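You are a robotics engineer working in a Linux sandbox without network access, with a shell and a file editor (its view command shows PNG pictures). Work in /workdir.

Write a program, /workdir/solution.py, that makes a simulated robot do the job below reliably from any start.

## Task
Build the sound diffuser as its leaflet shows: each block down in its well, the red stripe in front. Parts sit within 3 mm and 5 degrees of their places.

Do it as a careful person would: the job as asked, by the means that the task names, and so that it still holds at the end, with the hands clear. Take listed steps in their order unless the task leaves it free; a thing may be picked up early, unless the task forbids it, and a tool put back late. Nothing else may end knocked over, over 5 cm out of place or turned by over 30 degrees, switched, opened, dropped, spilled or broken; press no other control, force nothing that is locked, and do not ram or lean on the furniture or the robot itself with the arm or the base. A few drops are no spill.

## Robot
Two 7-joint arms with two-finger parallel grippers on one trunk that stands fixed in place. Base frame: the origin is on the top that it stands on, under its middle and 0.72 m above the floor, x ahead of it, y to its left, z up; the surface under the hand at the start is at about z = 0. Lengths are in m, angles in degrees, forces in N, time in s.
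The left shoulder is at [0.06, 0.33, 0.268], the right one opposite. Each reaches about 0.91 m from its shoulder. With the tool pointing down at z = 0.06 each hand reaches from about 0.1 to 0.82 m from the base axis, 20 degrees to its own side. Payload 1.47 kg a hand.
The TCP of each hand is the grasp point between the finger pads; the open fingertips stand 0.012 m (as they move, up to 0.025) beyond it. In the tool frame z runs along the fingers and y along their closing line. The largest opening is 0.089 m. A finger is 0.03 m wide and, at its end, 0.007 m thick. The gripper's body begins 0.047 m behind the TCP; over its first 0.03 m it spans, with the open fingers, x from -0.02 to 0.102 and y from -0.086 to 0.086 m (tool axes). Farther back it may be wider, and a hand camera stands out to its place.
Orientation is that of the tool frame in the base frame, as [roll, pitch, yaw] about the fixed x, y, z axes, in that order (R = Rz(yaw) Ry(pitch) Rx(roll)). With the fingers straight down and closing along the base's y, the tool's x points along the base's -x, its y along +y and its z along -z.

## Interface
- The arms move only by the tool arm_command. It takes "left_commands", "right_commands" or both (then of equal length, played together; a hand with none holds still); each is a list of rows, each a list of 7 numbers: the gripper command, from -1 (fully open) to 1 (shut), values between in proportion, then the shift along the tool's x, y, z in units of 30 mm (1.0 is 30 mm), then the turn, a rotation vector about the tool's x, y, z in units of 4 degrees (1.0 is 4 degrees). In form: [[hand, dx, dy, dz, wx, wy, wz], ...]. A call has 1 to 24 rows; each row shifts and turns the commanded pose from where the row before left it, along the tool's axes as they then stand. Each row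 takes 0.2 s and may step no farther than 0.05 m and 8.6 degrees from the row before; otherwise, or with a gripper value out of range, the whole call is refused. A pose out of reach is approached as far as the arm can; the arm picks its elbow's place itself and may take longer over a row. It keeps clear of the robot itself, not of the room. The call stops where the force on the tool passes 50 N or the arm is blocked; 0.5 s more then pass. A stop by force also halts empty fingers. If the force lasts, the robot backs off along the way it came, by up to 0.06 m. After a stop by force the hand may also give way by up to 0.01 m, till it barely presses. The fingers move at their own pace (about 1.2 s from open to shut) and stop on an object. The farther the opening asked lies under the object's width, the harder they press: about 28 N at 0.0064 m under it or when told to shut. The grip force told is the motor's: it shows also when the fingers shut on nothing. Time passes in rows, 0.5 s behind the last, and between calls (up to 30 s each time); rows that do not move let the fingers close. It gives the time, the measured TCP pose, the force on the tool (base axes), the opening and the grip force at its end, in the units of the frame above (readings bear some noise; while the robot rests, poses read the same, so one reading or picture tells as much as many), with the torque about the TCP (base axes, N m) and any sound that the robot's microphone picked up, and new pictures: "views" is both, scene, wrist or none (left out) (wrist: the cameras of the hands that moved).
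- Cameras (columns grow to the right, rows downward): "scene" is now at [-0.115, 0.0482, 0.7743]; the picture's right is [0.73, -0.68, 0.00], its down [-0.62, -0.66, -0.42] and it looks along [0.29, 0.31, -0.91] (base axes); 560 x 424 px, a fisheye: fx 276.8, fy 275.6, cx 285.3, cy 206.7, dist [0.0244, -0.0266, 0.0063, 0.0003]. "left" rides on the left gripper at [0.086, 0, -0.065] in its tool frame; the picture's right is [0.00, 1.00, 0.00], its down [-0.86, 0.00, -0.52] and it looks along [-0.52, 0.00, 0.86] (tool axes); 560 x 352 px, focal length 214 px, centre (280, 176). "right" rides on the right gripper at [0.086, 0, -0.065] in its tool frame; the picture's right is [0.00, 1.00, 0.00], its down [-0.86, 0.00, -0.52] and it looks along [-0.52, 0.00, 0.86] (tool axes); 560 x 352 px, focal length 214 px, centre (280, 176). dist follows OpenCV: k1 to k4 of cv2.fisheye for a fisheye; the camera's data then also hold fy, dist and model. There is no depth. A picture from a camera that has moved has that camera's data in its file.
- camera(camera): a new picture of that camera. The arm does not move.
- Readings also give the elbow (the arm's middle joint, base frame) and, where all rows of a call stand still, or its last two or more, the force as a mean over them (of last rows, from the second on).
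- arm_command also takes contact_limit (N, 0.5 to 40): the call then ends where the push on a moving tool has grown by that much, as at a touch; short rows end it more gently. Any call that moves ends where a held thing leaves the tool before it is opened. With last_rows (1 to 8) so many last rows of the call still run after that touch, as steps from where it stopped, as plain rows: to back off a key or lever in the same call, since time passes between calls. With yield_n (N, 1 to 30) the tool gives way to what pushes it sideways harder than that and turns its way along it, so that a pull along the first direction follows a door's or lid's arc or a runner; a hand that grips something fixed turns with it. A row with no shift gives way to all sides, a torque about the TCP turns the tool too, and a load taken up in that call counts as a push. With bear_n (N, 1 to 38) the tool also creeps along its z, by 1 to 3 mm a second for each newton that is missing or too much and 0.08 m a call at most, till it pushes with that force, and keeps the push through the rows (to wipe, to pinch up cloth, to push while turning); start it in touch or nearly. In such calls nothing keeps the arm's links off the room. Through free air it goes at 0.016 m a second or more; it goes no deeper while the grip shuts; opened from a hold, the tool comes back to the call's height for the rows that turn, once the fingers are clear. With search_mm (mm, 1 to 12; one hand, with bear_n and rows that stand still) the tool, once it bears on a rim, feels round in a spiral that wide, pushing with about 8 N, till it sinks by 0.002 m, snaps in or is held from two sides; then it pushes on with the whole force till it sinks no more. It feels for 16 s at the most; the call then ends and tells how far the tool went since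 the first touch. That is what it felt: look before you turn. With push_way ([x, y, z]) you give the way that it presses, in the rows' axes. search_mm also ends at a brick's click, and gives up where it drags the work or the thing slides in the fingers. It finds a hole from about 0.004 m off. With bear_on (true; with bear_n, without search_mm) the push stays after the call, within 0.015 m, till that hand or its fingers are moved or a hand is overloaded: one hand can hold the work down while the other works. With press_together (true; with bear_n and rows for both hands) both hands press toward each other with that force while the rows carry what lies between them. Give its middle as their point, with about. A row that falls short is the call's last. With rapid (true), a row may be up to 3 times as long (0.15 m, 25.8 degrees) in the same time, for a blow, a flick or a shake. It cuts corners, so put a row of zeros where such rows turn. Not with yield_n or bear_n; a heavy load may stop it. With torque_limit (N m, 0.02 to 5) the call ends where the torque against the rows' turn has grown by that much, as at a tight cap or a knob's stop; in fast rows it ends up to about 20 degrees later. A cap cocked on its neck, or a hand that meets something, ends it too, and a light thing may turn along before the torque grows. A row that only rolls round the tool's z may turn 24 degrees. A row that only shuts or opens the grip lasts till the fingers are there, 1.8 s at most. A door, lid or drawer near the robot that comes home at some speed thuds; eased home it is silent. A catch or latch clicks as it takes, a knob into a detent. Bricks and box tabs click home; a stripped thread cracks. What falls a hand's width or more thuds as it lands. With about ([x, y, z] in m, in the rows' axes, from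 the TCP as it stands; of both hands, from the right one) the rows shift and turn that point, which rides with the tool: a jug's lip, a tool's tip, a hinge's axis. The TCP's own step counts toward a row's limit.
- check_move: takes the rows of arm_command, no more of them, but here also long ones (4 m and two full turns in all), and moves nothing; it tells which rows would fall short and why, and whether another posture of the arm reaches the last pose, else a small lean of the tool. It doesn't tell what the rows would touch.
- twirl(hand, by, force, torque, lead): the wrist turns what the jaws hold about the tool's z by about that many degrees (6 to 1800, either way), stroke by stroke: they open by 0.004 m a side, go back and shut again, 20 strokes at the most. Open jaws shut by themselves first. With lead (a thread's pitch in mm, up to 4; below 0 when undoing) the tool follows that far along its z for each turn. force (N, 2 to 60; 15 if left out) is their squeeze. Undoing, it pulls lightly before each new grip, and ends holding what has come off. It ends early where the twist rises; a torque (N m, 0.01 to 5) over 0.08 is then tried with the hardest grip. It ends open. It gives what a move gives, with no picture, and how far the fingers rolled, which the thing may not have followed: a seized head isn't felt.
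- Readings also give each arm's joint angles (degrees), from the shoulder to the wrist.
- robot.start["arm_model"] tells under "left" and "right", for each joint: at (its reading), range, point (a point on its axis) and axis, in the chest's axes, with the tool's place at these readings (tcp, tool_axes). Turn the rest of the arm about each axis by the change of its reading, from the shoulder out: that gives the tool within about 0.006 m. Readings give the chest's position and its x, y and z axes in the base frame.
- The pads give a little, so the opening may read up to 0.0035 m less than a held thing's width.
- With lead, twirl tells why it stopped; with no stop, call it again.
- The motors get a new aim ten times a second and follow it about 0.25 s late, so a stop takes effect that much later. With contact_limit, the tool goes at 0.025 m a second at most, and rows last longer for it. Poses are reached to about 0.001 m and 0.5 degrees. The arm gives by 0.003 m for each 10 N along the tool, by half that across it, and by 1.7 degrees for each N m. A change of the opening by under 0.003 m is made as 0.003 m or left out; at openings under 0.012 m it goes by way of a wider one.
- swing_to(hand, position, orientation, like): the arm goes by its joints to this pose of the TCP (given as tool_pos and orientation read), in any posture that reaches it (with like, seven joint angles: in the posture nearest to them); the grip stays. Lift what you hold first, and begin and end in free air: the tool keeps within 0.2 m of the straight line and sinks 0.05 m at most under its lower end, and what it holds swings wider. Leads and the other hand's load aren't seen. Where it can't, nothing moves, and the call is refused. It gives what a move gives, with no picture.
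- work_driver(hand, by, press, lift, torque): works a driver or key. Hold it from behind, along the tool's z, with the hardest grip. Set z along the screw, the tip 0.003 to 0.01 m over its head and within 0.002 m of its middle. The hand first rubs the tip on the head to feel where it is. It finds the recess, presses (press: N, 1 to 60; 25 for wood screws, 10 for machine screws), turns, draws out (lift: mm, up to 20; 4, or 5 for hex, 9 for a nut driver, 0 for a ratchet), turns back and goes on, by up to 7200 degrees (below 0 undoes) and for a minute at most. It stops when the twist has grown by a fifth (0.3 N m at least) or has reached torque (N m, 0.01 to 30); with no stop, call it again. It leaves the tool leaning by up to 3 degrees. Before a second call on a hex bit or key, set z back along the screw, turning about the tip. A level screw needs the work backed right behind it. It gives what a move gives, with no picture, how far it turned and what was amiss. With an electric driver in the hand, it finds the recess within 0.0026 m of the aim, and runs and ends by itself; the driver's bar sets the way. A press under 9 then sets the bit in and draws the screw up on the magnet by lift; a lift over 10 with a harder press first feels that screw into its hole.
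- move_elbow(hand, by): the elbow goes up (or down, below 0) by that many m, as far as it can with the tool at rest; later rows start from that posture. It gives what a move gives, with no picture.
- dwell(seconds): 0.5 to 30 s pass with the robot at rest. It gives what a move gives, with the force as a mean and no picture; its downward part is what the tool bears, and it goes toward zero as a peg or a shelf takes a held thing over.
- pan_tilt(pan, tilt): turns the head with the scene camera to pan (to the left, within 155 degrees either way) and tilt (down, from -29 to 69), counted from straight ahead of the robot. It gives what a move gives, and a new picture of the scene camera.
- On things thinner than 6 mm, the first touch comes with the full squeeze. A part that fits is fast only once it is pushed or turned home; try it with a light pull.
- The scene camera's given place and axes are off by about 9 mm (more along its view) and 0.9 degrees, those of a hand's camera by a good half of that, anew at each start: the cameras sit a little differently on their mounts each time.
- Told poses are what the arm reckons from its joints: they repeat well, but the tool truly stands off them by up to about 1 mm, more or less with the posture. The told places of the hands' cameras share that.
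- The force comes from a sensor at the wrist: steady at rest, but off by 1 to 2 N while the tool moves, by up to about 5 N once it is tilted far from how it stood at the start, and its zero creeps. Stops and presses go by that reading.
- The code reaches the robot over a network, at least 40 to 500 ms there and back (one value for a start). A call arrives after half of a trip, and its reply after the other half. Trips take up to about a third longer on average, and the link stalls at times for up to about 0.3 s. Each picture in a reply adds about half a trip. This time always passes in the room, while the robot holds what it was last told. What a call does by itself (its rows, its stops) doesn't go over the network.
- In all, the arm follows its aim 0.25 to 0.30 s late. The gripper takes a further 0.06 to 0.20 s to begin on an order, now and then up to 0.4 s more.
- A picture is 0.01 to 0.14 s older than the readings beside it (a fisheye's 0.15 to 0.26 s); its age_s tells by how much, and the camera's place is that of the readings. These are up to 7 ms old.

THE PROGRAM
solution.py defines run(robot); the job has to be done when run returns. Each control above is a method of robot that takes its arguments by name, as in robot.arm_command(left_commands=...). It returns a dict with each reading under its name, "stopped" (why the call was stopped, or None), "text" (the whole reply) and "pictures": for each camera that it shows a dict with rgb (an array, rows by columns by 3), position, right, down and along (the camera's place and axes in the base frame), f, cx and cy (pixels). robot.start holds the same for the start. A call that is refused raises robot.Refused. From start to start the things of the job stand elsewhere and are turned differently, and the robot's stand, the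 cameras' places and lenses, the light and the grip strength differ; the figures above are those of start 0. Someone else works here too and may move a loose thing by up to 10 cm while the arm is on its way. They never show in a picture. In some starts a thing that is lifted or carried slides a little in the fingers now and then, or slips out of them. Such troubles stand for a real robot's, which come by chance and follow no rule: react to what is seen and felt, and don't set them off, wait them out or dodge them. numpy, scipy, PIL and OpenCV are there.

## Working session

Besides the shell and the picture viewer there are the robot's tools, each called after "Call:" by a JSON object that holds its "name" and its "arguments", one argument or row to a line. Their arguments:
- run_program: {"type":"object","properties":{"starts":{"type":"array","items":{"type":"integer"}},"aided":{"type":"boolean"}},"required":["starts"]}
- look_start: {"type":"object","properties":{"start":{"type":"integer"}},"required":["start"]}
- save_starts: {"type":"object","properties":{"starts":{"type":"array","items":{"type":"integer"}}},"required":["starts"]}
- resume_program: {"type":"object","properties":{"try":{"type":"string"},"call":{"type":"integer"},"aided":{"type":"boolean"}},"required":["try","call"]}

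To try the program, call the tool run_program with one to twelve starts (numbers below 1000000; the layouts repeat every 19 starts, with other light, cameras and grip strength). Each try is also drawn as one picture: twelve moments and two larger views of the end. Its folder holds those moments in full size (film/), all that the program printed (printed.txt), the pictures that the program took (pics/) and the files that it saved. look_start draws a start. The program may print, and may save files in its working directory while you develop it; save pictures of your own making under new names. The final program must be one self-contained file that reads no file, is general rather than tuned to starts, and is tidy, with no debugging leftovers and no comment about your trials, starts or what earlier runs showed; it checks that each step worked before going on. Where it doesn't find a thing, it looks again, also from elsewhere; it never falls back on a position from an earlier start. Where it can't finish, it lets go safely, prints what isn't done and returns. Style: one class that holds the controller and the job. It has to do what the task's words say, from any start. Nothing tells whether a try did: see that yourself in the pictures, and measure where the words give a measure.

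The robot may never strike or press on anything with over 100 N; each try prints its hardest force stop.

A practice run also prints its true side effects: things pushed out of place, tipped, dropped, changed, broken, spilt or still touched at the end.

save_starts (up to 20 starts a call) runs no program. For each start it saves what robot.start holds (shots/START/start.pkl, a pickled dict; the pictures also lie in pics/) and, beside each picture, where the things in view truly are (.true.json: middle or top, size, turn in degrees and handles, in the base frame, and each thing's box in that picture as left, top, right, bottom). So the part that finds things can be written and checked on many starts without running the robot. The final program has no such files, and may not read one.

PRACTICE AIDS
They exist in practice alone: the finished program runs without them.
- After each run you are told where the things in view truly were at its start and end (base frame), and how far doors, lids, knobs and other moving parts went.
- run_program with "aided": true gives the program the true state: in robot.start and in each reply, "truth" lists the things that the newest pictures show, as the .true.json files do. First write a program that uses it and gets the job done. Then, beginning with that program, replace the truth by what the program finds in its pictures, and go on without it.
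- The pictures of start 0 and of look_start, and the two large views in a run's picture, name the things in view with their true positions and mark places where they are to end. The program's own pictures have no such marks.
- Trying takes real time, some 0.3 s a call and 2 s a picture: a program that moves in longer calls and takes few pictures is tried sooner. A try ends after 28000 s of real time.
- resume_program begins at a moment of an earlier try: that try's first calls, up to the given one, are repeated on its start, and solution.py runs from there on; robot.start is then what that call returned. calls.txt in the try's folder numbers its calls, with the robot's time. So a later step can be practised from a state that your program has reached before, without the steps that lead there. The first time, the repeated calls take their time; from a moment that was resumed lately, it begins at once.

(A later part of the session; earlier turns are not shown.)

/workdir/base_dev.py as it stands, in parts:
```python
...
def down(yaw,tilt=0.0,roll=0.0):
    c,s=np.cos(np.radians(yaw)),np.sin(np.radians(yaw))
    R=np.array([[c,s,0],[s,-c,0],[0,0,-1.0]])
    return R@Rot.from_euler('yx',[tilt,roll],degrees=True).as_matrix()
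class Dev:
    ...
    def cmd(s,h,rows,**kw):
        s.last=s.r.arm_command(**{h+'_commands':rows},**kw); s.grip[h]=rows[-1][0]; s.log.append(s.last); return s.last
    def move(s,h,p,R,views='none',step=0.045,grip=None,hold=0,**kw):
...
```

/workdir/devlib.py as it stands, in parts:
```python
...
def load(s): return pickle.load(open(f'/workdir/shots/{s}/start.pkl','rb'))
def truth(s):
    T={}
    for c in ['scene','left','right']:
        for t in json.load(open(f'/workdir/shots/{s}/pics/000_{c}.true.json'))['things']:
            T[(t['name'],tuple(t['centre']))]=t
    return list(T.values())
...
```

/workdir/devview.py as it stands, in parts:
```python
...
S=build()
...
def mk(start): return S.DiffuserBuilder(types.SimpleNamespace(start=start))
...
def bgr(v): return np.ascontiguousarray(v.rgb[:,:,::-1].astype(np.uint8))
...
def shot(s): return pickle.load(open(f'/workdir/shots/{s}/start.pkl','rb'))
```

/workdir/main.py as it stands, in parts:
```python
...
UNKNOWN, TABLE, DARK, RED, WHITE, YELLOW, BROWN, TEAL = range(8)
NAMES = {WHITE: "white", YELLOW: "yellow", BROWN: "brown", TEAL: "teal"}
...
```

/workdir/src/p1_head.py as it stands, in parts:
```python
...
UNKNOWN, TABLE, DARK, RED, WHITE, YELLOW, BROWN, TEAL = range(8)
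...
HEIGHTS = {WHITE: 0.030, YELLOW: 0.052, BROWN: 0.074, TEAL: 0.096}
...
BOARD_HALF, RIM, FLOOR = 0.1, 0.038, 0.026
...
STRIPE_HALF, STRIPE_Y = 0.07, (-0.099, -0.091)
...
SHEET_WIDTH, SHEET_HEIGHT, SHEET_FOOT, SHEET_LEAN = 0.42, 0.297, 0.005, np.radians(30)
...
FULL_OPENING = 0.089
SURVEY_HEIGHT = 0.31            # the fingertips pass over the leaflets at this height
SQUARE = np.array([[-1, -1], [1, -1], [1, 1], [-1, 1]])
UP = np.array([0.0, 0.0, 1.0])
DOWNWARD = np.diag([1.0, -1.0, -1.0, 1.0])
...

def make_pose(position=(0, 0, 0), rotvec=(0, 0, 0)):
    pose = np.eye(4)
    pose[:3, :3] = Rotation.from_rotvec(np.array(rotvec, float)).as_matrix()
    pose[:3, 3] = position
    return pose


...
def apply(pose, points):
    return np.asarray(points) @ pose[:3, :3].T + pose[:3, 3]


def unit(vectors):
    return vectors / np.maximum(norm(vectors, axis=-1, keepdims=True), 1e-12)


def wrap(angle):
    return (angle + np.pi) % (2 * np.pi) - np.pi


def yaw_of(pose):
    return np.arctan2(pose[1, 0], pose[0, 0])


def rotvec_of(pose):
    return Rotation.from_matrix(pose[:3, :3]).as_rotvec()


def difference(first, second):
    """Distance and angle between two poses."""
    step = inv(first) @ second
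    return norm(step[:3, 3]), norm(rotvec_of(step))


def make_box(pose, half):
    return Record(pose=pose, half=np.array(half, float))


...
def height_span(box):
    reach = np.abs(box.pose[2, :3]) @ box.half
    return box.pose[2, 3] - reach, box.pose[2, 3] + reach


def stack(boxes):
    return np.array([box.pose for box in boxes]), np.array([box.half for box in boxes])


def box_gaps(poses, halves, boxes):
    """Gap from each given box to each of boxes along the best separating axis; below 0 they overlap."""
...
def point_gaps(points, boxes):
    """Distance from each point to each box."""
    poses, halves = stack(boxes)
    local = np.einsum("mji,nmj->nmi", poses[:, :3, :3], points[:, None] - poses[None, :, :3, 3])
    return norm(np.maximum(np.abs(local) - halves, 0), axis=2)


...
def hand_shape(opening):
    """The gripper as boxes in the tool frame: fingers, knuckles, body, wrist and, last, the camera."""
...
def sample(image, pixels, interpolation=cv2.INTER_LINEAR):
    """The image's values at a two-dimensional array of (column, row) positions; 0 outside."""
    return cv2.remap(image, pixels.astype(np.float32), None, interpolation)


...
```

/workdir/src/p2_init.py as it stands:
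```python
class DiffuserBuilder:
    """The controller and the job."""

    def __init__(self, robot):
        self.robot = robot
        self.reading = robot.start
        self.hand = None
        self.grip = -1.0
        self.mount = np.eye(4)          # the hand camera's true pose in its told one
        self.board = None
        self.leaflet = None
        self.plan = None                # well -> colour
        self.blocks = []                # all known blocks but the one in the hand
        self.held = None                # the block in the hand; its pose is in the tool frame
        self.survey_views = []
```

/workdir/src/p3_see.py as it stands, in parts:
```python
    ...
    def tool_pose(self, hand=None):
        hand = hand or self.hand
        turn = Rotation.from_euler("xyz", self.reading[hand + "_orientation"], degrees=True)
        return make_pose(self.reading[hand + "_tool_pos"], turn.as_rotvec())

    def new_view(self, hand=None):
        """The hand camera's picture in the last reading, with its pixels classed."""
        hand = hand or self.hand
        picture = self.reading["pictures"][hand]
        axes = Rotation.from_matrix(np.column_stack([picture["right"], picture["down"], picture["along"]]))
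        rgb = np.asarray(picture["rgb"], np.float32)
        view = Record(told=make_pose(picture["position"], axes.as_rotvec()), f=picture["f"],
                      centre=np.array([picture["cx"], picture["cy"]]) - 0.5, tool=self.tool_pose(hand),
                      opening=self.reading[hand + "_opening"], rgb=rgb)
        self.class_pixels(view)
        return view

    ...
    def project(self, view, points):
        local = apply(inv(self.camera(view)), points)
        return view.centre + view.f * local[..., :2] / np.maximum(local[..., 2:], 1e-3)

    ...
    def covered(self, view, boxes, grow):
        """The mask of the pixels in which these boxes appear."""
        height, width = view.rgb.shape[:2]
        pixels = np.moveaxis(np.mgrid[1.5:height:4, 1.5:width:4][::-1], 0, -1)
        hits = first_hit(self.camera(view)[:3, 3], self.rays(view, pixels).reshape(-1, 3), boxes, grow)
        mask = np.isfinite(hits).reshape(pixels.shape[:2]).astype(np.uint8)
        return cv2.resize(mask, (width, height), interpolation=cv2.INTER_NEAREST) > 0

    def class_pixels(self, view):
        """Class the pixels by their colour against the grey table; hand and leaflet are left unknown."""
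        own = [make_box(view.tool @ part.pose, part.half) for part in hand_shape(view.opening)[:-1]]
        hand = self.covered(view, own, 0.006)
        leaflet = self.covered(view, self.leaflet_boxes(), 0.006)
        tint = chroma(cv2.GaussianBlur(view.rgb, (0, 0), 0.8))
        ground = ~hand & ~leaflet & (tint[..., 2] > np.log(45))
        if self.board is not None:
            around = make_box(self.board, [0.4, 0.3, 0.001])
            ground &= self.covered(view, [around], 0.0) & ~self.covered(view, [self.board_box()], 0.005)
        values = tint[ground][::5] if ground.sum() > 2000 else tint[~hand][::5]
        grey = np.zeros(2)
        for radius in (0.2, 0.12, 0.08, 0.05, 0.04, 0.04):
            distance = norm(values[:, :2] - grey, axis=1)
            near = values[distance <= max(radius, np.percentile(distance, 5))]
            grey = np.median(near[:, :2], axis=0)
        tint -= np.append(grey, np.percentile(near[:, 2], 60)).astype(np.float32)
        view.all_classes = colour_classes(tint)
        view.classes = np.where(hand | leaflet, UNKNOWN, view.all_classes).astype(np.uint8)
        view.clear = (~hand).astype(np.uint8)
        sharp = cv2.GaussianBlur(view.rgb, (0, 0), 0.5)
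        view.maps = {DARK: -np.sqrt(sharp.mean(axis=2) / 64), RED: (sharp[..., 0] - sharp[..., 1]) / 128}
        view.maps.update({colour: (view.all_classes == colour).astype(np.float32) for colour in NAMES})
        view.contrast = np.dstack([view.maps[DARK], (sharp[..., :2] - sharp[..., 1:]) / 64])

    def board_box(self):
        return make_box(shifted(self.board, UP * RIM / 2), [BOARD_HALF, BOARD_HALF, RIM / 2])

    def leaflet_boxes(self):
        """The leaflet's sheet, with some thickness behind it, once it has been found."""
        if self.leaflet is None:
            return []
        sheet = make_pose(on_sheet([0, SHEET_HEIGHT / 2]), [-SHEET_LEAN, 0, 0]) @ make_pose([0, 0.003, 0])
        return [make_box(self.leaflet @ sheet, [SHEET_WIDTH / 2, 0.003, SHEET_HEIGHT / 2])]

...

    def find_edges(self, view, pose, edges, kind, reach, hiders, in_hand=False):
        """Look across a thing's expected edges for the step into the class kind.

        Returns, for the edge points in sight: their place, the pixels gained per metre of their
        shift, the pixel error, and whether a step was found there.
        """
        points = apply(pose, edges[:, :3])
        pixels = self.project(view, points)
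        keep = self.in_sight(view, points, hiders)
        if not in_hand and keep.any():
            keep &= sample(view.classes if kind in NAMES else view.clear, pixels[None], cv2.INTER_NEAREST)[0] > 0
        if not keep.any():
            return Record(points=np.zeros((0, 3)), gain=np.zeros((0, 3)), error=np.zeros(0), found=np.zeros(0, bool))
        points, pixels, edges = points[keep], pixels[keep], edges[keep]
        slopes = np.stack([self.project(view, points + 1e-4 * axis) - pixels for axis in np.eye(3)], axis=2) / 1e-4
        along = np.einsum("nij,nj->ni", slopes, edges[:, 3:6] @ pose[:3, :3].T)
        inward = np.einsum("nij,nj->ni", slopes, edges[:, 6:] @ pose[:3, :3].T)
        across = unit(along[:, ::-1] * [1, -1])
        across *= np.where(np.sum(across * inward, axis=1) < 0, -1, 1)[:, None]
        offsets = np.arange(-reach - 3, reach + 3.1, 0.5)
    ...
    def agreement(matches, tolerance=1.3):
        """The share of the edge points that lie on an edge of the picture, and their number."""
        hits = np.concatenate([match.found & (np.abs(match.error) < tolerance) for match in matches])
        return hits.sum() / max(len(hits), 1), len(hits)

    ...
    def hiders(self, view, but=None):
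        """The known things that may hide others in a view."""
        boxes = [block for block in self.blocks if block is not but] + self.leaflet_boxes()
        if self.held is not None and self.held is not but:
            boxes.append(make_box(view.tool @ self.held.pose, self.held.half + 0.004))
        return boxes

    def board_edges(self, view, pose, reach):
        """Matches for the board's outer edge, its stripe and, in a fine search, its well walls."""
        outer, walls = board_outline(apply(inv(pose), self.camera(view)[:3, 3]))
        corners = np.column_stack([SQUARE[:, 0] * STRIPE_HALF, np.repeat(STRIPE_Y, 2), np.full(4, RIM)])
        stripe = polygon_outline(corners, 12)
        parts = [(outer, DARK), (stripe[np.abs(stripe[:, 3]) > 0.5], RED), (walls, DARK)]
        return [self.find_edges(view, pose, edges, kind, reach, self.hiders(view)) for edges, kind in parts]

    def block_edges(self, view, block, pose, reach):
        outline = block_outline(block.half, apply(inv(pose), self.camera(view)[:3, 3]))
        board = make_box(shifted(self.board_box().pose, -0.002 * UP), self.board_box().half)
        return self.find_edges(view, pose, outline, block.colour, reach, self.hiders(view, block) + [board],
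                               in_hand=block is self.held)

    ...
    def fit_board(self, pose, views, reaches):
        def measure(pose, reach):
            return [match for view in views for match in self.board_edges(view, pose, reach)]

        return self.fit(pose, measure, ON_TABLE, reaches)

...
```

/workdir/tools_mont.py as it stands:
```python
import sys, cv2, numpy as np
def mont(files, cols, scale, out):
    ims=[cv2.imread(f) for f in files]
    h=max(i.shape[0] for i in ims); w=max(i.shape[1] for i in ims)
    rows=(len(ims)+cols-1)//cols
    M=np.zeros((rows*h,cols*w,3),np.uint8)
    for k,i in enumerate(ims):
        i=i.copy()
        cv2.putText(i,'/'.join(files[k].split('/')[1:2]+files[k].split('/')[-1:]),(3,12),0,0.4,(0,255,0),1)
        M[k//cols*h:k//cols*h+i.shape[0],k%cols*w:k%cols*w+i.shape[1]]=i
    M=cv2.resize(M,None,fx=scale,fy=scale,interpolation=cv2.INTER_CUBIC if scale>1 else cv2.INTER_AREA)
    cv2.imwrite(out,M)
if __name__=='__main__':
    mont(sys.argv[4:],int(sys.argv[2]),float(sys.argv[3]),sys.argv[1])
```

```bash
cd /workdir; python3 -c "
from devlib import *
for s in range(19):
    r=load(s); b=[t for t in truth(s) if 'board' in t['name'] and 'diffuser' in t['name']][0]
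    f=lambda h:' '.join('%.2f'%x for x in r[h+'_tool_pos'])+' y%4.0f'%r[h+'_orientation'][2]+' ['+' '.join('%.0f'%x for x in r[h+'_joint angles'])+']'
    print(s,b['centre'][:2],b['yaw'],'| L',f('left'),'| R',f('right'))
print(load(0)['arm_model']['right'])
"
```

```text
0 [0.484, 0.367] 87.0 | L 0.39 0.51 0.30 y-180 [-41 -20 11 125 4 75 149] | R 0.45 0.09 0.26 y-180 [44 20 4 86 -1 74 -132]
1 [0.467, 0.388] 94.0 | L 0.41 0.49 0.27 y-180 [-40 -18 13 128 4 70 151] | R 0.39 0.03 0.36 y 180 [43 2 4 93 -0 85 -132]
2 [0.52, 0.382] 88.0 | L 0.34 0.41 0.34 y-180 [-49 -40 22 130 14 88 148] | R 0.39 0.05 0.35 y-180 [46 5 4 90 -0 84 -130]
3 [0.477, 0.369] 86.0 | L 0.37 0.50 0.28 y-180 [-32 -24 3 132 2 71 151] | R 0.53 0.01 0.27 y-180 [19 21 21 84 -8 77 -139]
4 [0.458, 0.38] 90.0 | L 0.43 0.48 0.33 y 180 [-37 -16 13 116 4 80 155] | R 0.39 0.07 0.35 y-180 [46 7 5 87 -1 85 -129]
5 [0.505, 0.386] 83.0 | L 0.43 0.49 0.26 y 180 [-50 -15 24 126 6 68 151] | R 0.51 0.01 0.27 y 180 [23 17 17 89 -5 75 -139]
6 [0.383, -0.44] -94.0 | L 0.49 -0.08 0.23 y-180 [38 24 7 86 -3 70 -135] | R 0.07 -0.73 0.33 y-180 [-80 -15 -8 116 -2 79 93]
7 [0.342, -0.362] -89.0 | L 0.46 -0.05 0.26 y 180 [37 14 7 94 -2 72 -136] | R 0.07 -0.73 0.29 y-180 [-80 -15 -8 122 -2 73 93]
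8 [0.483, 0.362] 91.0 | L 0.37 0.52 0.31 y 180 [-46 -23 12 125 5 77 144] | R 0.46 0.03 0.33 y 180 [34 12 9 85 -2 82 -137]
9 [0.623, 0.377] -88.0 | L 0.30 0.43 0.29 y 180 [-57 -49 23 143 17 84 136] | R 0.46 0.07 0.25 y 180 [41 17 5 91 -1 72 -134]
10 [0.506, 0.365] -92.0 | L 0.41 0.49 0.26 y 180 [-43 -18 17 128 6 69 151] | R 0.39 0.04 0.34 y-180 [44 3 4 96 -0 81 -132]
11 [0.475, 0.362] 90.0 | L 0.39 0.45 0.35 y 180 [-33 -25 11 121 4 84 156] | R 0.39 0.06 0.32 y 180 [46 6 4 96 -0 79 -130]
12 [0.337, -0.421] -87.0 | L 0.46 -0.08 0.29 y 180 [43 18 4 84 -1 78 -133] | R 0.07 -0.73 0.28 y 180 [-88 -15 -1 123 -0 72 91]
13 [0.476, 0.375] 93.0 | L 0.36 0.53 0.33 y-180 [-38 -23 4 122 2 81 145] | R 0.46 0.08 0.26 y 180 [43 19 4 88 -1 73 -133]
14 [0.458, 0.38] 90.0 | L 0.33 0.37 0.35 y 180 [74 -67 -39 127 -38 110 -139] | R 0.46 0.08 0.28 y 180 [43 19 4 84 -1 77 -133]
15 [0.489, 0.389] 94.0 | L 0.40 0.52 0.33 y 180 [-37 -17 6 117 2 79 149] | R 0.39 0.06 0.29 y 180 [46 6 4 101 -0 74 -130]
16 [0.369, -0.432] -91.0 | L 0.39 -0.03 0.33 y 180 [44 2 4 98 -0 80 -132] | R 0.07 -0.73 0.31 y 180 [-80 -15 -8 120 -2 75 93]
17 [0.47, 0.389] 89.0 | L 0.43 0.47 0.31 y 180 [-28 -16 6 119 2 76 158] | R 0.46 0.02 0.30 y-180 [32 10 10 92 -2 78 -138]
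18 [0.498, 0.393] -90.0 | L 0.36 0.51 0.34 y 180 [-53 -26 18 122 8 83 142] | R 0.46 0.00 0.33 y-180 [30 8 10 90 -2 82 -140]
{'at': [43.91, 19.76, 3.53, 86.35, -1.25, 73.94, -132.52], 'range': [[-175.0, 175.0], [-116.0, 118.0], [-175.0, 175.0], [-3.0, 181.0], [-175.0, 175.0], [-95.0, 178.0], [-175.0, 175.0]], 'point': [[0.06, -0.33, 0.0], [0.06, -0.33, 0.0], [0.1314, -0.2613, 0.2758], [0.1646, -0.2248, 0.2581], [0.4024, 0.0328, 0.2377], [0.4024, 0.0328, 0.2377], [0.4537, 0.0889, 0.1407]], 'axis': [[0.0, 0.0, 1.0], [-0.6935, 0.7204, 0.0], [0.2435, 0.2344, 0.9411], [-0.7339, 0.6789, 0.0208], [0.6483, 0.7093, -0.2768], [-0.7381, 0.6747, -0.0001], [0.0, -0.0001, -1.0]], 'slides': [False, False, False, False, False, False, False], 'tcp': [0.4537, 0.0889, -0.0091], 'tool_axes': [[-1.0, -0.0017, 0.0], [-0.0017, 1.0, -0.0001], [0.0, -0.0001, -1.0]]}
```

```bash
cd /workdir; ls runs/009_start0/pics runs/010_start6/pics runs/004_start0/pics | grep -v json | tr '\n' ' '; python3 tools_mont.py tmp/a.png 3 0.8 $(ls runs/009_start0/pics/*left.png | head -3) shots/6/pics/000_right.png shots/9/pics/000_left.png shots/14/pics/000_left.png
```

```text
runs/004_start0/pics: 000_left.png 000_right.png 000_scene.png 001_left.png 002_left.png 003_left.png 005_left.png 006_left.png 008_left.png 009_left.png 010_left.png 013_right.png 013_scene.png  runs/009_start0/pics: 000_left.png 000_right.png 000_scene.png 004_left.png 006_left.png  runs/010_start6/pics: 000_left.png 000_right.png 000_scene.png 
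```

View /workdir/tmp/a.png

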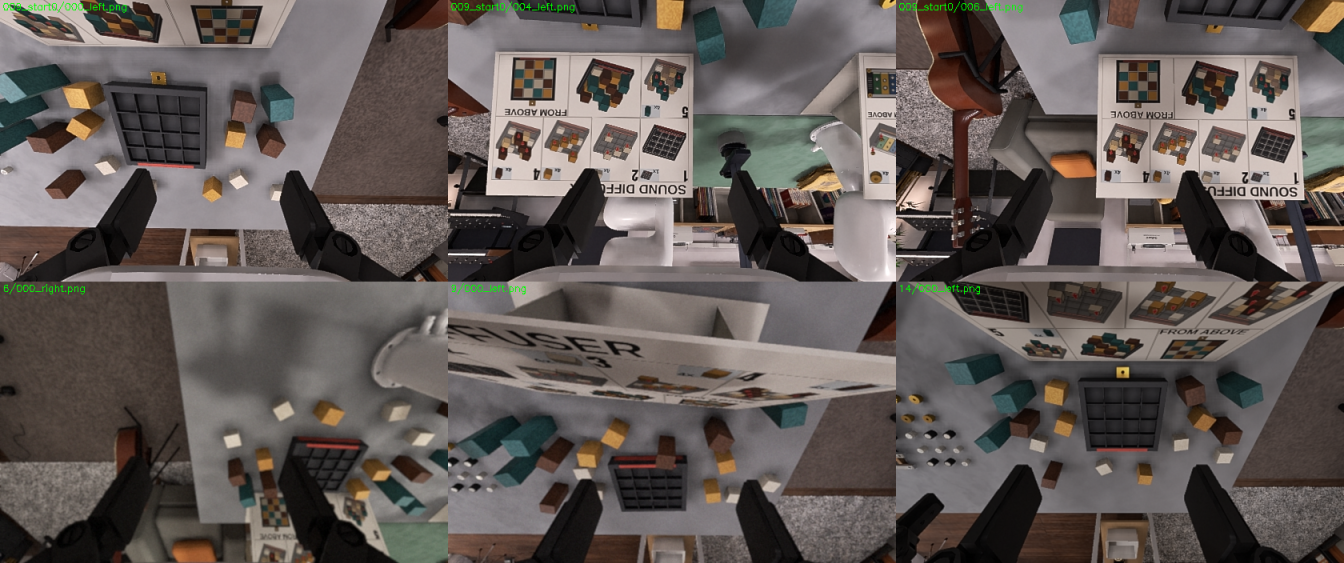

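```bash
cd /workdir; cat > src/p5_arm.py <<'EOF'

    # ------------------------------------------------------------------ the arm and what it may hit

    def shoulder(self, hand=None):
        return np.add(self.arms[hand or self.hand]["point"][1], self.chest)

    def to_polar(self, pose):
        """A tool pose about the shoulder: radius, azimuth, height, the camera's heading and two leans."""
        offset = pose[:2, 3] - self.shoulder()[:2]
        azimuth = np.arctan2(offset[1], offset[0])
        local = make_pose(rotvec=-azimuth * UP) @ pose
        lean = unit(np.cross(local[:3, 2], UP) * -1) * lean_of(pose) * -1
        return np.array([norm(offset), azimuth, pose[2, 3], yaw_of(make_pose(rotvec=-lean) @ local), *lean[:2]])

    def from_polar(self, polar):
        radius, azimuth, height, heading, *lean = polar
        return (make_pose([*self.shoulder()[:2], 0], azimuth * UP) @ make_pose([radius, 0, height], [*lean, 0])
                @ make_pose(rotvec=heading * UP) @ DOWNWARD)

    def arm_chain(self, angles):
        """The tool's poses and the joints' points and axes for rows of joint angles."""
        arm = self.arms[self.hand]
        frames, points, axes = np.tile(make_pose(self.chest), (len(angles), 1, 1)), [], []
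        for point, axis, turns in zip(arm["point"], unit(np.array(arm["axis"])), (angles - np.radians(arm["at"])).T):
            points.append(frames[:, :3] @ [*point, 1])
            axes.append(frames[:, :3, :3] @ axis)
            frames[:, :3, :3] = frames[:, :3, :3] @ Rotation.from_rotvec(np.outer(turns, axis)).as_matrix()
            frames[:, :3, 3] = points[-1] - frames[:, :3, :3] @ point
        tool = make_pose(arm["tcp"], Rotation.from_matrix(np.transpose(arm["tool_axes"])).as_rotvec())
        return frames @ tool, np.stack(points, axis=1), np.stack(axes, axis=1)

    def postures(self, poses):
        """Joint angles with the elbow on top for these tool poses, and which of them truly get there."""
        arm, poses = self.arms[self.hand], np.array(poses)
        low, high = np.radians(np.transpose(arm["range"]) + [[5], [-5]])
        angles = np.tile(np.radians([0, 0, 0, 100, 0, 80, 0]), (len(poses), 1))
        angles[:, [0, 6]] = np.array([self.to_polar(pose)[[1, 3]] for pose in poses]) * [1, -1] * arm["axis"][0][2]
        for _ in range(20):
            tools, points, axes = self.arm_chain(angles)
            turns = Rotation.from_matrix(poses[:, :3, :3] @ tools[:, :3, :3].swapaxes(1, 2)).as_rotvec()
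            errors = np.hstack([poses[:, :3, 3] - tools[:, :3, 3], 0.3 * turns])
            if np.abs(errors).max() < 2e-4:
                break
            slopes = np.dstack([np.cross(axes, tools[:, None, :3, 3] - points), 0.3 * axes])
            slopes[:, 2] = 0
            steps = np.linalg.solve(slopes @ slopes.swapaxes(1, 2) + 2e-4 * np.eye(7), slopes @ errors[..., None])
            angles = np.clip(angles + np.clip(steps[..., 0], -0.4, 0.4), low, high)
        stretch = norm(points[:, 5] - points[:, 1], axis=1)
        return angles, (norm(errors, axis=1) < 0.002) & (stretch < MAX_STRETCH) & (np.abs(angles[:, 6]) < MAX_ROLL)

    def arm_can(self, poses):
        """Whether the arm reaches all these tool poses with its links clear of the leaflet."""
        angles, reached = self.postures(poses)
        if not reached.all() or self.leaflet is None:
            return reached.all()
        _, points, axes = self.arm_chain(angles)
        shoulder, upper_arm = points[:, 1], axes[:, 2] * np.sign(self.arms[self.hand]["axis"][0][2])
        balls = [shoulder + along * upper_arm - 0.06 * axes[:, 1] for along in np.linspace(0, 0.16, 9)]
        balls += [shoulder + along * upper_arm for along in np.linspace(0.1, 0.3, 11)]
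        balls += [points[:, 3] + share * (points[:, 5] - points[:, 3]) for share in np.linspace(0, 1, 9)]
        return point_gaps(np.vstack(balls), self.leaflet_boxes()).min() > LINK_RADIUS

    def fixtures(self):
        """The boxes that the hand has to keep off, apart from the blocks."""
        boxes = [make_box(make_pose([0, 0, -0.5]), [2, 2, 0.5])] + self.leaflet_boxes(0.006)
        for turn in (0, np.pi / 4):
            boxes.append(make_box(make_pose([*self.shoulder()[:2], 0.16], turn * UP), [0.056, 0.056, 0.16]))
        return boxes + ([] if self.board is None else [self.board_box()])

    @staticmethod
    def clearance(tools, parts, obstacles):
        """The least gap to the obstacles of these parts (boxes in the tool frame) at these tool poses."""
        tools = np.array(tools)
        poses, halves = stack(parts)
        poses, halves = (tools[:, None] @ poses).reshape(-1, 4, 4), np.tile(halves, (len(tools), 1))
        near = point_gaps(poses[:, :3, 3], obstacles) < norm(halves, axis=1)[:, None] + AMPLE_GAP
        if not near.any():
            return AMPLE_GAP
        rows = near.any(axis=1)
        return min(AMPLE_GAP, box_gaps(poses[rows], halves[rows], list(itertools.compress(obstacles, near.any(axis=0)))).min())

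    def hand_parts(self):
        return hand_shape(self.reading[self.hand + "_opening"]) + ([] if self.held is None else [self.held])

    def skyline(self):
        """The height above which a hand meets no block, wherever the blocks may have been put."""
        return max([HEIGHTS[TEAL]] + [height_span(block)[1] for block in self.blocks])

    def rise(self, tool, parts, margin):
        """How far the tool has to go up till all these parts are above the skyline."""
        lowest = min(height_span(make_box(tool @ part.pose, part.half))[0] for part in parts)
        return max(0.0, self.skyline() + margin - lowest)

    def route(self, goal):
        """Tool poses up from here, round the shoulder and down to goal, as low as is safe; None if none is."""
        here, parts = self.tool_pose(), self.hand_parts()
        start, end = self.to_polar(here), self.to_polar(goal)
        lowest = max(pose[2, 3] + self.rise(pose, parts, 0.02) for pose in (here, goal))
        for height, radius in itertools.product((lowest, lowest + 0.05, SURVEY_HEIGHT + 0.04), (np.inf, 0.55)):
            corners = [start, start.copy(), start.copy(), end.copy(), end.copy(), end]
            for corner in corners[1:5]:
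                corner[2] = max(corner[2], height if np.isfinite(radius) and corner is corners[2] else height)
            corners[2][0], corners[3][0] = min(start[0], radius), min(end[0], radius)
            poses = [here]
            for first, second in zip(corners, corners[1:]):
                change = np.abs(second - first)
                length = norm([change[0], change[1] * max(first[0], second[0]), change[2]])
                count = int(np.ceil(max(length / 0.04, (change[1] + change[3] + norm(change[4:])) / 0.13) - 1e-3))
                if count:
                    poses += [self.from_polar(polar) for polar in np.linspace(first, second, count + 1)[1:]]
                    poses.append(poses[-1])
            limit = min(0.01, min(self.clearance([pose], parts, self.fixtures()) for pose in (here, goal)) - 0.001)
            if self.clearance(poses, parts, self.fixtures()) > limit and self.arm_can(poses[1:] or poses):
                return poses[1:]
        return None

    # ------------------------------------------------------------------ moving

    def rows_through(self, poses, longest=0.045):
        """Rows that take the tool from where it stands through these poses."""
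        rows, last = [], self.tool_pose()
        for pose in poses:
            distance, angle = difference(last, pose)
            count = max(1, int(np.ceil(max(distance / longest, angle / 0.145))))
            shift, turn = pose[:3, 3] - last[:3, 3], rotvec_of(inv(last) @ pose)
            for index in range(count):
                axes = (last @ make_pose(rotvec=turn * index / count))[:3, :3]
                rows.append([self.grip, *(shift @ axes / count / 0.03), *(np.degrees(turn) / count / 4)])
            last = pose
        return rows

    def still_rows(self, count):
        return [[self.grip, 0, 0, 0, 0, 0, 0]] * count

    def send(self, rows, picture=False, **options):
        """Play rows, in as many calls as they need; returns why they were stopped, if they were."""
        for first in range(0, len(rows), 24):
            commands = {self.hand + "_commands": np.array(rows[first:first + 24], float).tolist()}
            views = "wrist" if picture and first + 24 >= len(rows) else "none"
            self.reading = self.robot.arm_command(**commands, views=views, **options)
            if self.reading["stopped"]:
                break
        return self.reading["stopped"]

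    def move(self, poses, picture=False, **options):
        """Go through these poses; returns the view at the end if a picture is asked for."""
        stopped = self.send(self.rows_through(poses) + self.still_rows(2 if picture else 0), picture, **options)
        if stopped or (poses and difference(self.tool_pose(), poses[-1])[0] > 0.01):
            raise Trouble(f"the arm did not get there ({stopped})")
        return self.new_view() if picture else None

    def travel(self, goal, picture=False):
        poses = self.route(goal)
        if poses is None:
            raise Trouble("no free way to the next pose")
        return self.move(poses, picture)

    def set_opening(self, opening):
        self.grip = 1 - 2 * opening / FULL_OPENING
        self.send(self.still_rows(1))

    def settle_posture(self):
        """Bring the elbow back on top if it has swung out; the hand has to be high up."""
        here = self.tool_pose()
        (angles,), (reached,) = self.postures([here])
        if reached and np.abs(np.radians(self.reading[self.hand + "_joint angles"]) - angles)[:5].max() > 0.15:
            try:
                self.reading = self.robot.swing_to(
                    hand=self.hand, position=self.reading[self.hand + "_tool_pos"],
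                    orientation=self.reading[self.hand + "_orientation"], like=np.degrees(angles).tolist())
            except self.robot.Refused:
                pass
EOF
python3 - <<'EOF'
import re
p='/workdir/src/p5_arm.py'; s=open(p).read()
s=s.replace("lean = unit(np.cross(local[:3, 2], UP) * -1) * lean_of(pose) * -1","lean = unit(np.cross(local[:3, 2], UP)) * lean_of(pose)")
s=s.replace("corner[2] = max(corner[2], height if np.isfinite(radius) and corner is corners[2] else height)","corner[2] = max(corner[2], height)")
open(p,'w').write(s)
p='/workdir/src/p1_head.py'; s=open(p).read()
s=s.replace('''SQUARE = np.array''','''MAX_STRETCH = 0.638             # from the shoulder to the wrist
MAX_ROLL = np.radians(160)      # beyond this the arm swings its elbow out to spare the last joint
LINK_RADIUS = 0.054
AMPLE_GAP = 0.015
SQUARE = np.array''',1)
s=s.replace('''def rotvec_of(pose):''','''def lean_of(tool):
    """The angle between the fingers and straight down."""
    return np.arccos(np.clip(-tool[2, 2], -1, 1))


def rotvec_of(pose):''',1)
s=s.replace('''def make_pose(position''','''class Trouble(Exception):
    """A step did not work out; the scene has to be looked at anew."""


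def make_pose(position''',1)
open(p,'w').write(s)
p='/workdir/src/p2_init.py'; s=open(p).read()
s=s.replace('''        self.hand = None
''','''        self.arms = robot.start["arm_model"]
        self.chest = np.array(robot.start["chest position"])
        self.hand = None
''',1)
open(p,'w').write(s)
p='/workdir/src/p3_see.py'; s=open(p).read()
s=s.replace("def leaflet_boxes(self):","def leaflet_boxes(self, grow=0.0):").replace("[make_box(self.leaflet @ sheet, [SHEET_WIDTH / 2, 0.003, SHEET_HEIGHT / 2])]","[make_box(self.leaflet @ sheet, np.array([SHEET_WIDTH / 2, 0.003, SHEET_HEIGHT / 2]) + grow)]")
s=s.replace("self.covered(view, self.leaflet_boxes(), 0.006)","self.covered(view, self.leaflet_boxes(), 0.006)")
open(p,'w').write(s)
EOF
cat > src/p4_find.py <<'EOF'

    # ------------------------------------------------------------------ finding the things

    def spot_board(self, views):
        """The board's pose, from its dark square and red stripe in these views; None if it is not seen."""
        cell = 0.005
        grid = np.moveaxis(np.mgrid[0.0:0.95:cell, -0.9:0.9:cell, RIM:RIM + cell / 2:cell][..., 0], 0, -1)
        classes = np.array([sample(view.classes, self.project(view, grid), cv2.INTER_NEAREST) for view in views])
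        seen = np.maximum(np.sum(classes != UNKNOWN, axis=0), 1).astype(np.float32)
        dark = (np.sum(classes == DARK, axis=0) - np.sum(classes == TABLE, axis=0)) / seen
        red = np.sum(classes == RED, axis=0) / seen
        offsets, guesses = np.moveaxis(np.mgrid[-34:35, -34:35, 0:1][..., 0], 0, -1) * cell, []
        for yaw in np.radians(np.arange(0, 360, 6)):
            x, y, _ = np.moveaxis(apply(make_pose(rotvec=-yaw * UP), offsets), -1, 0)
            edge = np.maximum(np.abs(x), np.abs(y)) - BOARD_HALF
            stripe = (np.abs(x) < STRIPE_HALF) & (np.abs(y - np.mean(STRIPE_Y)) < 0.005)
            rim, surround = (edge > -0.015) & (edge < 0) & ~stripe, (edge > 0.005) & (edge < 0.02)
            score = (cv2.filter2D(dark, -1, rim / rim.sum() - surround / surround.sum())
                     + cv2.filter2D(red, -1, stripe / stripe.sum()))
            guesses.append((score.max(), yaw, grid.reshape(-1, 3)[score.argmax()]))
        for _, yaw, middle in sorted(guesses, key=lambda guess: -guess[0])[:4]:
            pose = self.fit_board(make_pose([*middle[:2], 0], yaw * UP), views, (8, 6, 4, 3))
            if self.board_shows(pose, views, 2.5):
                return pose
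        return None

    def board_shows(self, pose, views, tolerance=1.5):
        """Whether the board's outline and its stripe lie in these views where this pose puts them."""
        outer, stripe, _ = zip(*(self.board_edges(view, pose, 4) for view in views))
        (outer_share, outer_count), (stripe_share, _) = self.agreement(outer, tolerance), self.agreement(stripe, tolerance)
        self.debug = (outer_share, outer_count, stripe_share)
        return outer_share > 0.55 and outer_count > 30 and stripe_share > 0.3
EOF
cat > t2.py <<'EOF'
from devview import *
import time, devlib
for s in range(19):
    r=shot(s); tb=[t for t in devlib.truth(s) if t['name']=='diffuser board'][0]
    y=np.radians(tb['yaw']); c=np.array(tb['centre'][:2])+0.012*np.array([np.sin(y),-np.cos(y)])
    out=[]
    for h in ('left','right'):
        b=mk(r); b.hand=h; t=time.time(); p=b.spot_board([b.new_view()]); t=time.time()-t
        out.append((h[0],None if p is None else (((p[:2,3]-c)*1000).round(0).tolist(),round(np.degrees(S.wrap(S.yaw_of(p)-y)),1)),np.round(b.debug,2).tolist()))
    print(s,out,round(t,2))
b=mk(shot(0))
for h in('left','right'):
    b.hand=h; T=b.tool_pose()@S.make_pose(rotvec=[0.2,-0.3,0.1]); p=b.to_polar(T); print(p,S.difference(T,b.from_polar(p)))
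    t=time.time(); q,ok=b.postures([b.tool_pose(),T]); print(np.degrees(q),ok,time.time()-t)
EOF
python3 t2.py 2>&1 | sed 's/np.float64//g'
```

```text
0 [('l', ([-9.0, 3.0], (-0.0)), [0.56, 85.0, 1.0]), ('r', ([-10.0, 10.0], (1.5)), [0.6, 62.0, 1.0])] 0.96
1 [('l', ([5.0, -4.0], (0.1)), [0.8, 87.0, 1.0]), ('r', ([8.0, 10.0], (0.2)), [0.74, 96.0, 1.0])] 0.75
2 [('l', ([4.0, 1.0], (0.6)), [0.77, 96.0, 1.0]), ('r', ([-5.0, -4.0], (0.5)), [0.75, 87.0, 1.0])] 0.76
3 [('l', ([-1.0, 3.0], (-0.0)), [0.62, 58.0, 1.0]), ('r', ([1.0, 1.0], (-0.8)), [0.98, 48.0, 1.0])] 0.74
4 [('l', ([-1.0, -5.0], (-0.0)), [0.67, 72.0, 1.0]), ('r', ([-12.0, 4.0], (0.2)), [0.68, 96.0, 1.0])] 0.77
5 [('l', None, [0.34, 85.0, 1.0]), ('r', None, [0.45, 51.0, 0.92])] 0.98
6 [('l', None, [0.25, 44.0, 0.38]), ('r', None, [0.68, 25.0, 1.0])] 0.94
7 [('l', None, [0.5, 38.0, 0.0]), ('r', ([-22.0, -1.0], (-1.0)), [0.76, 54.0, 1.0])] 0.75
8 [('l', ([-2.0, 6.0], (-0.2)), [0.76, 82.0, 1.0]), ('r', ([-8.0, -9.0], (-0.5)), [0.72, 69.0, 1.0])] 0.78
9 [('l', ([16.0, -1.0], (-0.9)), [0.92, 80.0, 0.71]), ('r', ([5.0, -3.0], (-0.3)), [1.0, 60.0, 1.0])] 0.75
10 [('l', ([-2.0, 2.0], (-0.0)), [0.85, 61.0, 1.0]), ('r', ([-11.0, 15.0], (0.8)), [1.0, 96.0, 1.0])] 0.88
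11 [('l', ([-3.0, 7.0], (0.2)), [0.77, 96.0, 1.0]), ('r', ([2.0, 14.0], (0.3)), [0.65, 92.0, 1.0])] 0.74
12 [('l', None, [0.65, 34.0, 0.0]), ('r', ([-21.0, -26.0], (-3.0)), [0.74, 43.0, 1.0])] 0.84
13 [('l', ([4.0, -6.0], (-0.3)), [0.78, 82.0, 1.0]), ('r', None, [0.54, 78.0, 0.5])] 1.06
14 [('l', ([1.0, -6.0], (-0.3)), [0.76, 96.0, 1.0]), ('r', ([-0.0, -14.0], (0.2)), [0.71, 65.0, 1.0])] 0.81
15 [('l', ([7.0, 3.0], (-0.0)), [0.73, 90.0, 1.0]), ('r', ([-0.0, 0.0], (-0.6)), [0.76, 80.0, 1.0])] 0.79
16 [('l', None, [0.48, 60.0, 0.54]), ('r', ([-21.0, -4.0], (-0.4)), [0.85, 39.0, 1.0])] 0.79
17 [('l', ([-7.0, -2.0], (-0.7)), [0.71, 96.0, 1.0]), ('r', ([1.0, -0.0], (0.1)), [0.6, 52.0, 1.0])] 0.82
18 [('l', ([10.0, 3.0], (-0.2)), [1.0, 67.0, 1.0]), ('r', ([-11.0, -21.0], (-4.4)), [0.6, 73.0, 0.31])] 0.78
[ 0.3776  0.4825  0.2993  2.558  -0.3246 -0.1567] ((9.614813431917819e-17), (3.5084763112586017e-16))
[[-27.6393 -19.6723   0.     124.9235   0.0033  74.7611 152.3538]
 [-38.9595 -25.1085   0.     132.528   21.5214  68.66   127.9928]] [ True  True] 0.002835512161254883
[ 0.5749  0.8163  0.2589  2.226  -0.3579 -0.0423] ((1.2177709378935645e-16), (6.798882860383775e-17))
[[  46.776    19.7348    0.       86.3144   -0.005    73.957  -133.324 ]
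 [  54.6743   19.2558    0.       89.0024  -21.5971   73.3624 -113.0877]] [ True  True] 0.001959562301635742
```

```bash
cd /workdir; python3 - <<'EOF'
p='/workdir/src/p3_see.py'; s=open(p).read()
s=s.replace('''        view.clear = (~hand).astype(np.uint8)
''','''        view.clear = (~hand).astype(np.uint8)
        coloured = cv2.morphologyEx((view.all_classes >= WHITE).astype(np.uint8), cv2.MORPH_OPEN, np.ones((4, 4)))
        view.bare = view.clear & (1 - cv2.dilate(coloured, np.ones((5, 5))))
''')
s=s.replace("def find_edges(self, view, pose, edges, kind, reach, hiders, in_hand=False):","def find_edges(self, view, pose, edges, kind, reach, hiders, usable):")
s=s.replace('''        if not in_hand and keep.any():
            keep &= sample(view.classes if kind in NAMES else view.clear, pixels[None], cv2.INTER_NEAREST)[0] > 0
''','''        if keep.any():
            keep &= sample(usable, pixels[None], cv2.INTER_NEAREST)[0] > 0
''')
s=s.replace("kind, reach, self.hiders(view)) for edges, kind in parts]","kind, reach, self.hiders(view), view.bare) for edges, kind in parts]")
s=s.replace('''        return self.find_edges(view, pose, outline, block.colour, reach, self.hiders(view, block) + [board],
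                               in_hand=block is self.held)''','''        usable = view.all_classes if block is self.held else view.classes
        return self.find_edges(view, pose, outline, block.colour, reach, self.hiders(view, block) + [board], usable)''')
open(p,'w').write(s)
EOF
cat > t3.py <<'EOF'
from devview import *
import devlib
def draw_matches(b,v,im,ms,k,tol=1.5):
    for m in ms:
        for p,e,f in zip(b.project(v,m.points),m.error,m.found):
            cv2.circle(im,tuple(((p+0.5)*k).astype(int)),1,(0,255,0) if f and abs(e)<tol else ((0,255,255) if f else (0,0,255)),-1)
if __name__=='__main__':
    ims=[]
    for s,h in [(5,'left'),(0,'left'),(6,'right')]:
        r=shot(s); tb=[t for t in devlib.truth(s) if t['name']=='diffuser board'][0]
        y=np.radians(tb['yaw']); c=np.array(tb['centre'][:2])+0.012*np.array([np.sin(y),-np.cos(y)])
        b=mk(r); b.hand=h; v=b.new_view(); p=b.fit_board(S.make_pose([*c,0],[0,0,y]),[v],(8,6,4,3))
        im=cv2.resize(bgr(v),None,fx=2.5,fy=2.5,interpolation=cv2.INTER_CUBIC); draw_matches(b,v,im,b.board_edges(v,p,4)[:2],2.5,2.5)
        u=(b.project(v,p[:3,3])*2.5).astype(int); ims.append(im[max(u[1]-200,0):u[1]+200,max(u[0]-220,0):u[0]+220])
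    cv2.imwrite('tmp/a.png',grid(ims,3))
EOF
python3 t3.py && python3 t2.py 2>&1 | sed 's/np.float64//g' | head -19 | cut -c1-130
```

```text
0 [('l', None, [0.53, 77.0, 1.0]), ('r', ([-10.0, 10.0], (1.3)), [0.62, 61.0, 1.0])] 0.83
1 [('l', ([5.0, -4.0], (0.1)), [0.8, 86.0, 1.0]), ('r', ([8.0, 10.0], (0.2)), [0.78, 90.0, 1.0])] 0.76
2 [('l', ([4.0, 1.0], (0.6)), [0.77, 96.0, 1.0]), ('r', ([-5.0, -4.0], (0.5)), [0.81, 75.0, 1.0])] 0.73
3 [('l', ([-1.0, 3.0], (-0.0)), [0.76, 45.0, 1.0]), ('r', ([1.0, 1.0], (-0.8)), [0.98, 48.0, 1.0])] 0.73
4 [('l', ([-1.0, -5.0], (-0.0)), [0.64, 67.0, 1.0]), ('r', ([-12.0, 4.0], (0.2)), [0.69, 85.0, 1.0])] 0.74
5 [('l', None, [0.34, 85.0, 1.0]), ('r', None, [0.51, 51.0, 0.96])] 0.81
6 [('l', None, [0.26, 34.0, 0.44]), ('r', None, [0.84, 25.0, 1.0])] 0.83
7 [('l', None, [0.5, 18.0, 0.0]), ('r', ([-22.0, -1.0], (-1.1)), [0.97, 38.0, 1.0])] 0.74
8 [('l', ([-2.0, 6.0], (-0.2)), [0.83, 72.0, 1.0]), ('r', ([-8.0, -9.0], (-0.5)), [0.69, 62.0, 1.0])] 0.68
9 [('l', ([16.0, -1.0], (-0.9)), [1.0, 72.0, 1.0]), ('r', ([5.0, -3.0], (-0.2)), [1.0, 53.0, 1.0])] 0.75
10 [('l', ([-2.0, 2.0], (-0.0)), [1.0, 50.0, 1.0]), ('r', ([-11.0, 15.0], (0.8)), [1.0, 93.0, 1.0])] 0.81
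11 [('l', ([-3.0, 7.0], (0.2)), [0.82, 83.0, 1.0]), ('r', ([2.0, 14.0], (0.4)), [0.7, 86.0, 1.0])] 0.74
12 [('l', None, [0.77, 22.0, 0.0]), ('r', ([-21.0, -26.0], (-3.0)), [0.74, 43.0, 1.0])] 0.8
13 [('l', ([4.0, -6.0], (-0.3)), [0.83, 75.0, 1.0]), ('r', ([-7.0, -9.0], (7.3)), [0.58, 74.0, 0.5])] 0.84
14 [('l', ([1.0, -6.0], (-0.3)), [0.76, 96.0, 1.0]), ('r', ([-0.0, -14.0], (0.5)), [0.57, 58.0, 1.0])] 0.85
15 [('l', ([7.0, 3.0], (-0.0)), [0.77, 77.0, 1.0]), ('r', ([-0.0, 0.0], (-0.6)), [0.85, 71.0, 1.0])] 0.79
16 [('l', None, [0.43, 54.0, 0.46]), ('r', ([-21.0, -4.0], (-0.8)), [0.83, 36.0, 1.0])] 0.79
17 [('l', ([-7.0, -2.0], (-0.7)), [0.73, 86.0, 1.0]), ('r', ([1.0, -0.0], (0.1)), [0.57, 42.0, 1.0])] 0.69
18 [('l', ([10.0, 3.0], (-0.2)), [1.0, 67.0, 1.0]), ('r', None, [0.77, 43.0, 0.0])] 1.03
```

View /workdir/tmp/a.png

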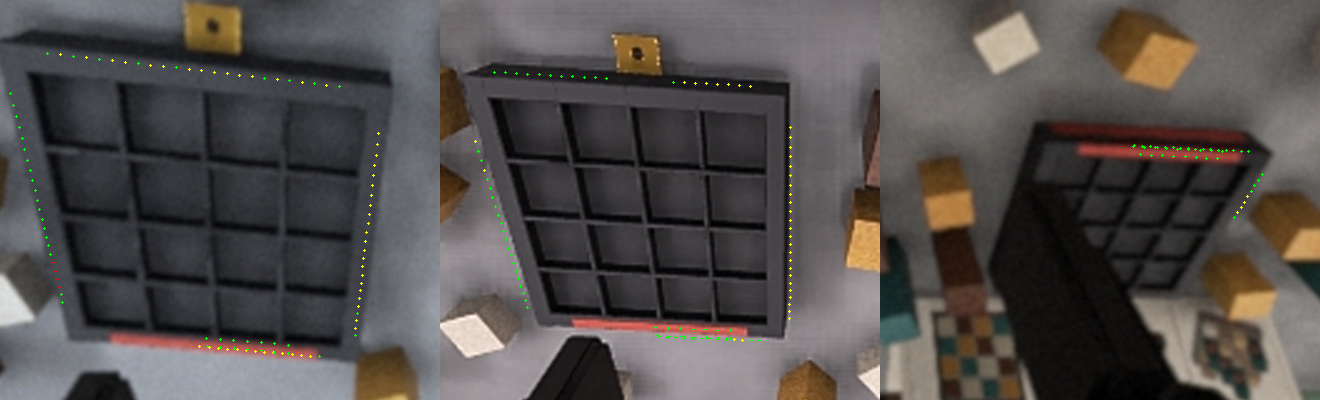

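```bash
cd /workdir; python3 - <<'EOF'
p='/workdir/src/p4_find.py'; s=open(p).read()
a=s.index("            score = (cv2.filter2D(dark"); e=s.index("    def board_shows")
s=s[:a]+'''            frame = cv2.filter2D(dark, -1, rim / rim.sum() - surround / surround.sum())
            score = np.maximum(frame, 0) * np.sqrt(np.abs(cv2.filter2D(red, -1, stripe / stripe.sum())))
            guesses.append((score.max(), make_pose(grid.reshape(-1, 3)[score.argmax()] - RIM * UP, yaw * UP)))
        return max(guesses, key=lambda guess: guess[0])

'''+s[e:]
s=s.replace('''"""The board's pose, from its dark square and red stripe in these views; None if it is not seen."""''','''"""The best match for the board's dark square and red stripe in these views: its score and pose."""''')
open(p,'w').write(s)
EOF
cat > t2.py <<'EOF'
from devview import *
import time, devlib
for s in range(19):
    r=shot(s); tb=[t for t in devlib.truth(s) if t['name']=='diffuser board'][0]
    y=np.radians(tb['yaw']); c=np.array(tb['centre'][:2])+0.012*np.array([np.sin(y),-np.cos(y)])
    out=''
    for h in ('left','right'):
        b=mk(r); b.hand=h; t=time.time(); sc,p=b.spot_board([b.new_view()]); t=time.time()-t
        out+=' %s %.2f %5.0f %5.0f %5.0f |'%(h[0],sc,*((p[:2,3]-c)*1000),np.degrees(S.wrap(S.yaw_of(p)-y)))
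    print(s,out,round(t,2))
EOF
python3 t2.py
```

```text
0  l 0.97   -16     4     3 | r 0.98   -11     9     3 | 0.75
1  l 1.05     6     1     2 | r 0.86    11     6     2 | 0.73
2  l 1.43    -2     3     2 | r 0.84   -12   -22     2 | 0.7
3  l 0.88    -9     7    -2 | r 0.49     1    -8    -2 | 0.69
4  l 1.22     0     0     0 | r 0.88   -15     5     0 | 0.75
5  l 0.80     3    -5    -5 | r 0.68    -7   -35     1 | 0.73
6  l 0.16   104   159   154 | r 0.50   -26   -26    -8 | 0.76
7  l 0.14   125    67   155 | r 0.51   -25   -13    -1 | 0.71
8  l 0.88   -10    13    -1 | r 1.06   -10   -12    -1 | 0.73
9  l 0.84    14     8    -2 | r 0.56     4    -7     4 | 0.78
10  l 0.90    -9    10    -4 | r 1.08   -14    10     2 | 0.72
11  l 1.39    -7     8     0 | r 0.85    -2    13     0 | 0.73
12  l 0.14   110    42    99 | r 0.36   -25   -28    -3 | 0.76
13  l 0.87     2    -1     3 | r 0.72    -8   -11    -3 | 0.74
14  l 1.21     0    -5     0 | r 1.04    -5   -25     0 | 0.9
15  l 1.18     4     5     2 | r 0.63    -1    -5     2 | 0.73
16  l 0.52     3    37    -5 | r 0.44   -22   -13     1 | 0.88
17  l 1.15   -12     1     1 | r 0.77    -2    -9     1 | 0.76
18  l 1.41    -1     2     0 | r 0.81   -11   -38     0 | 0.77
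```

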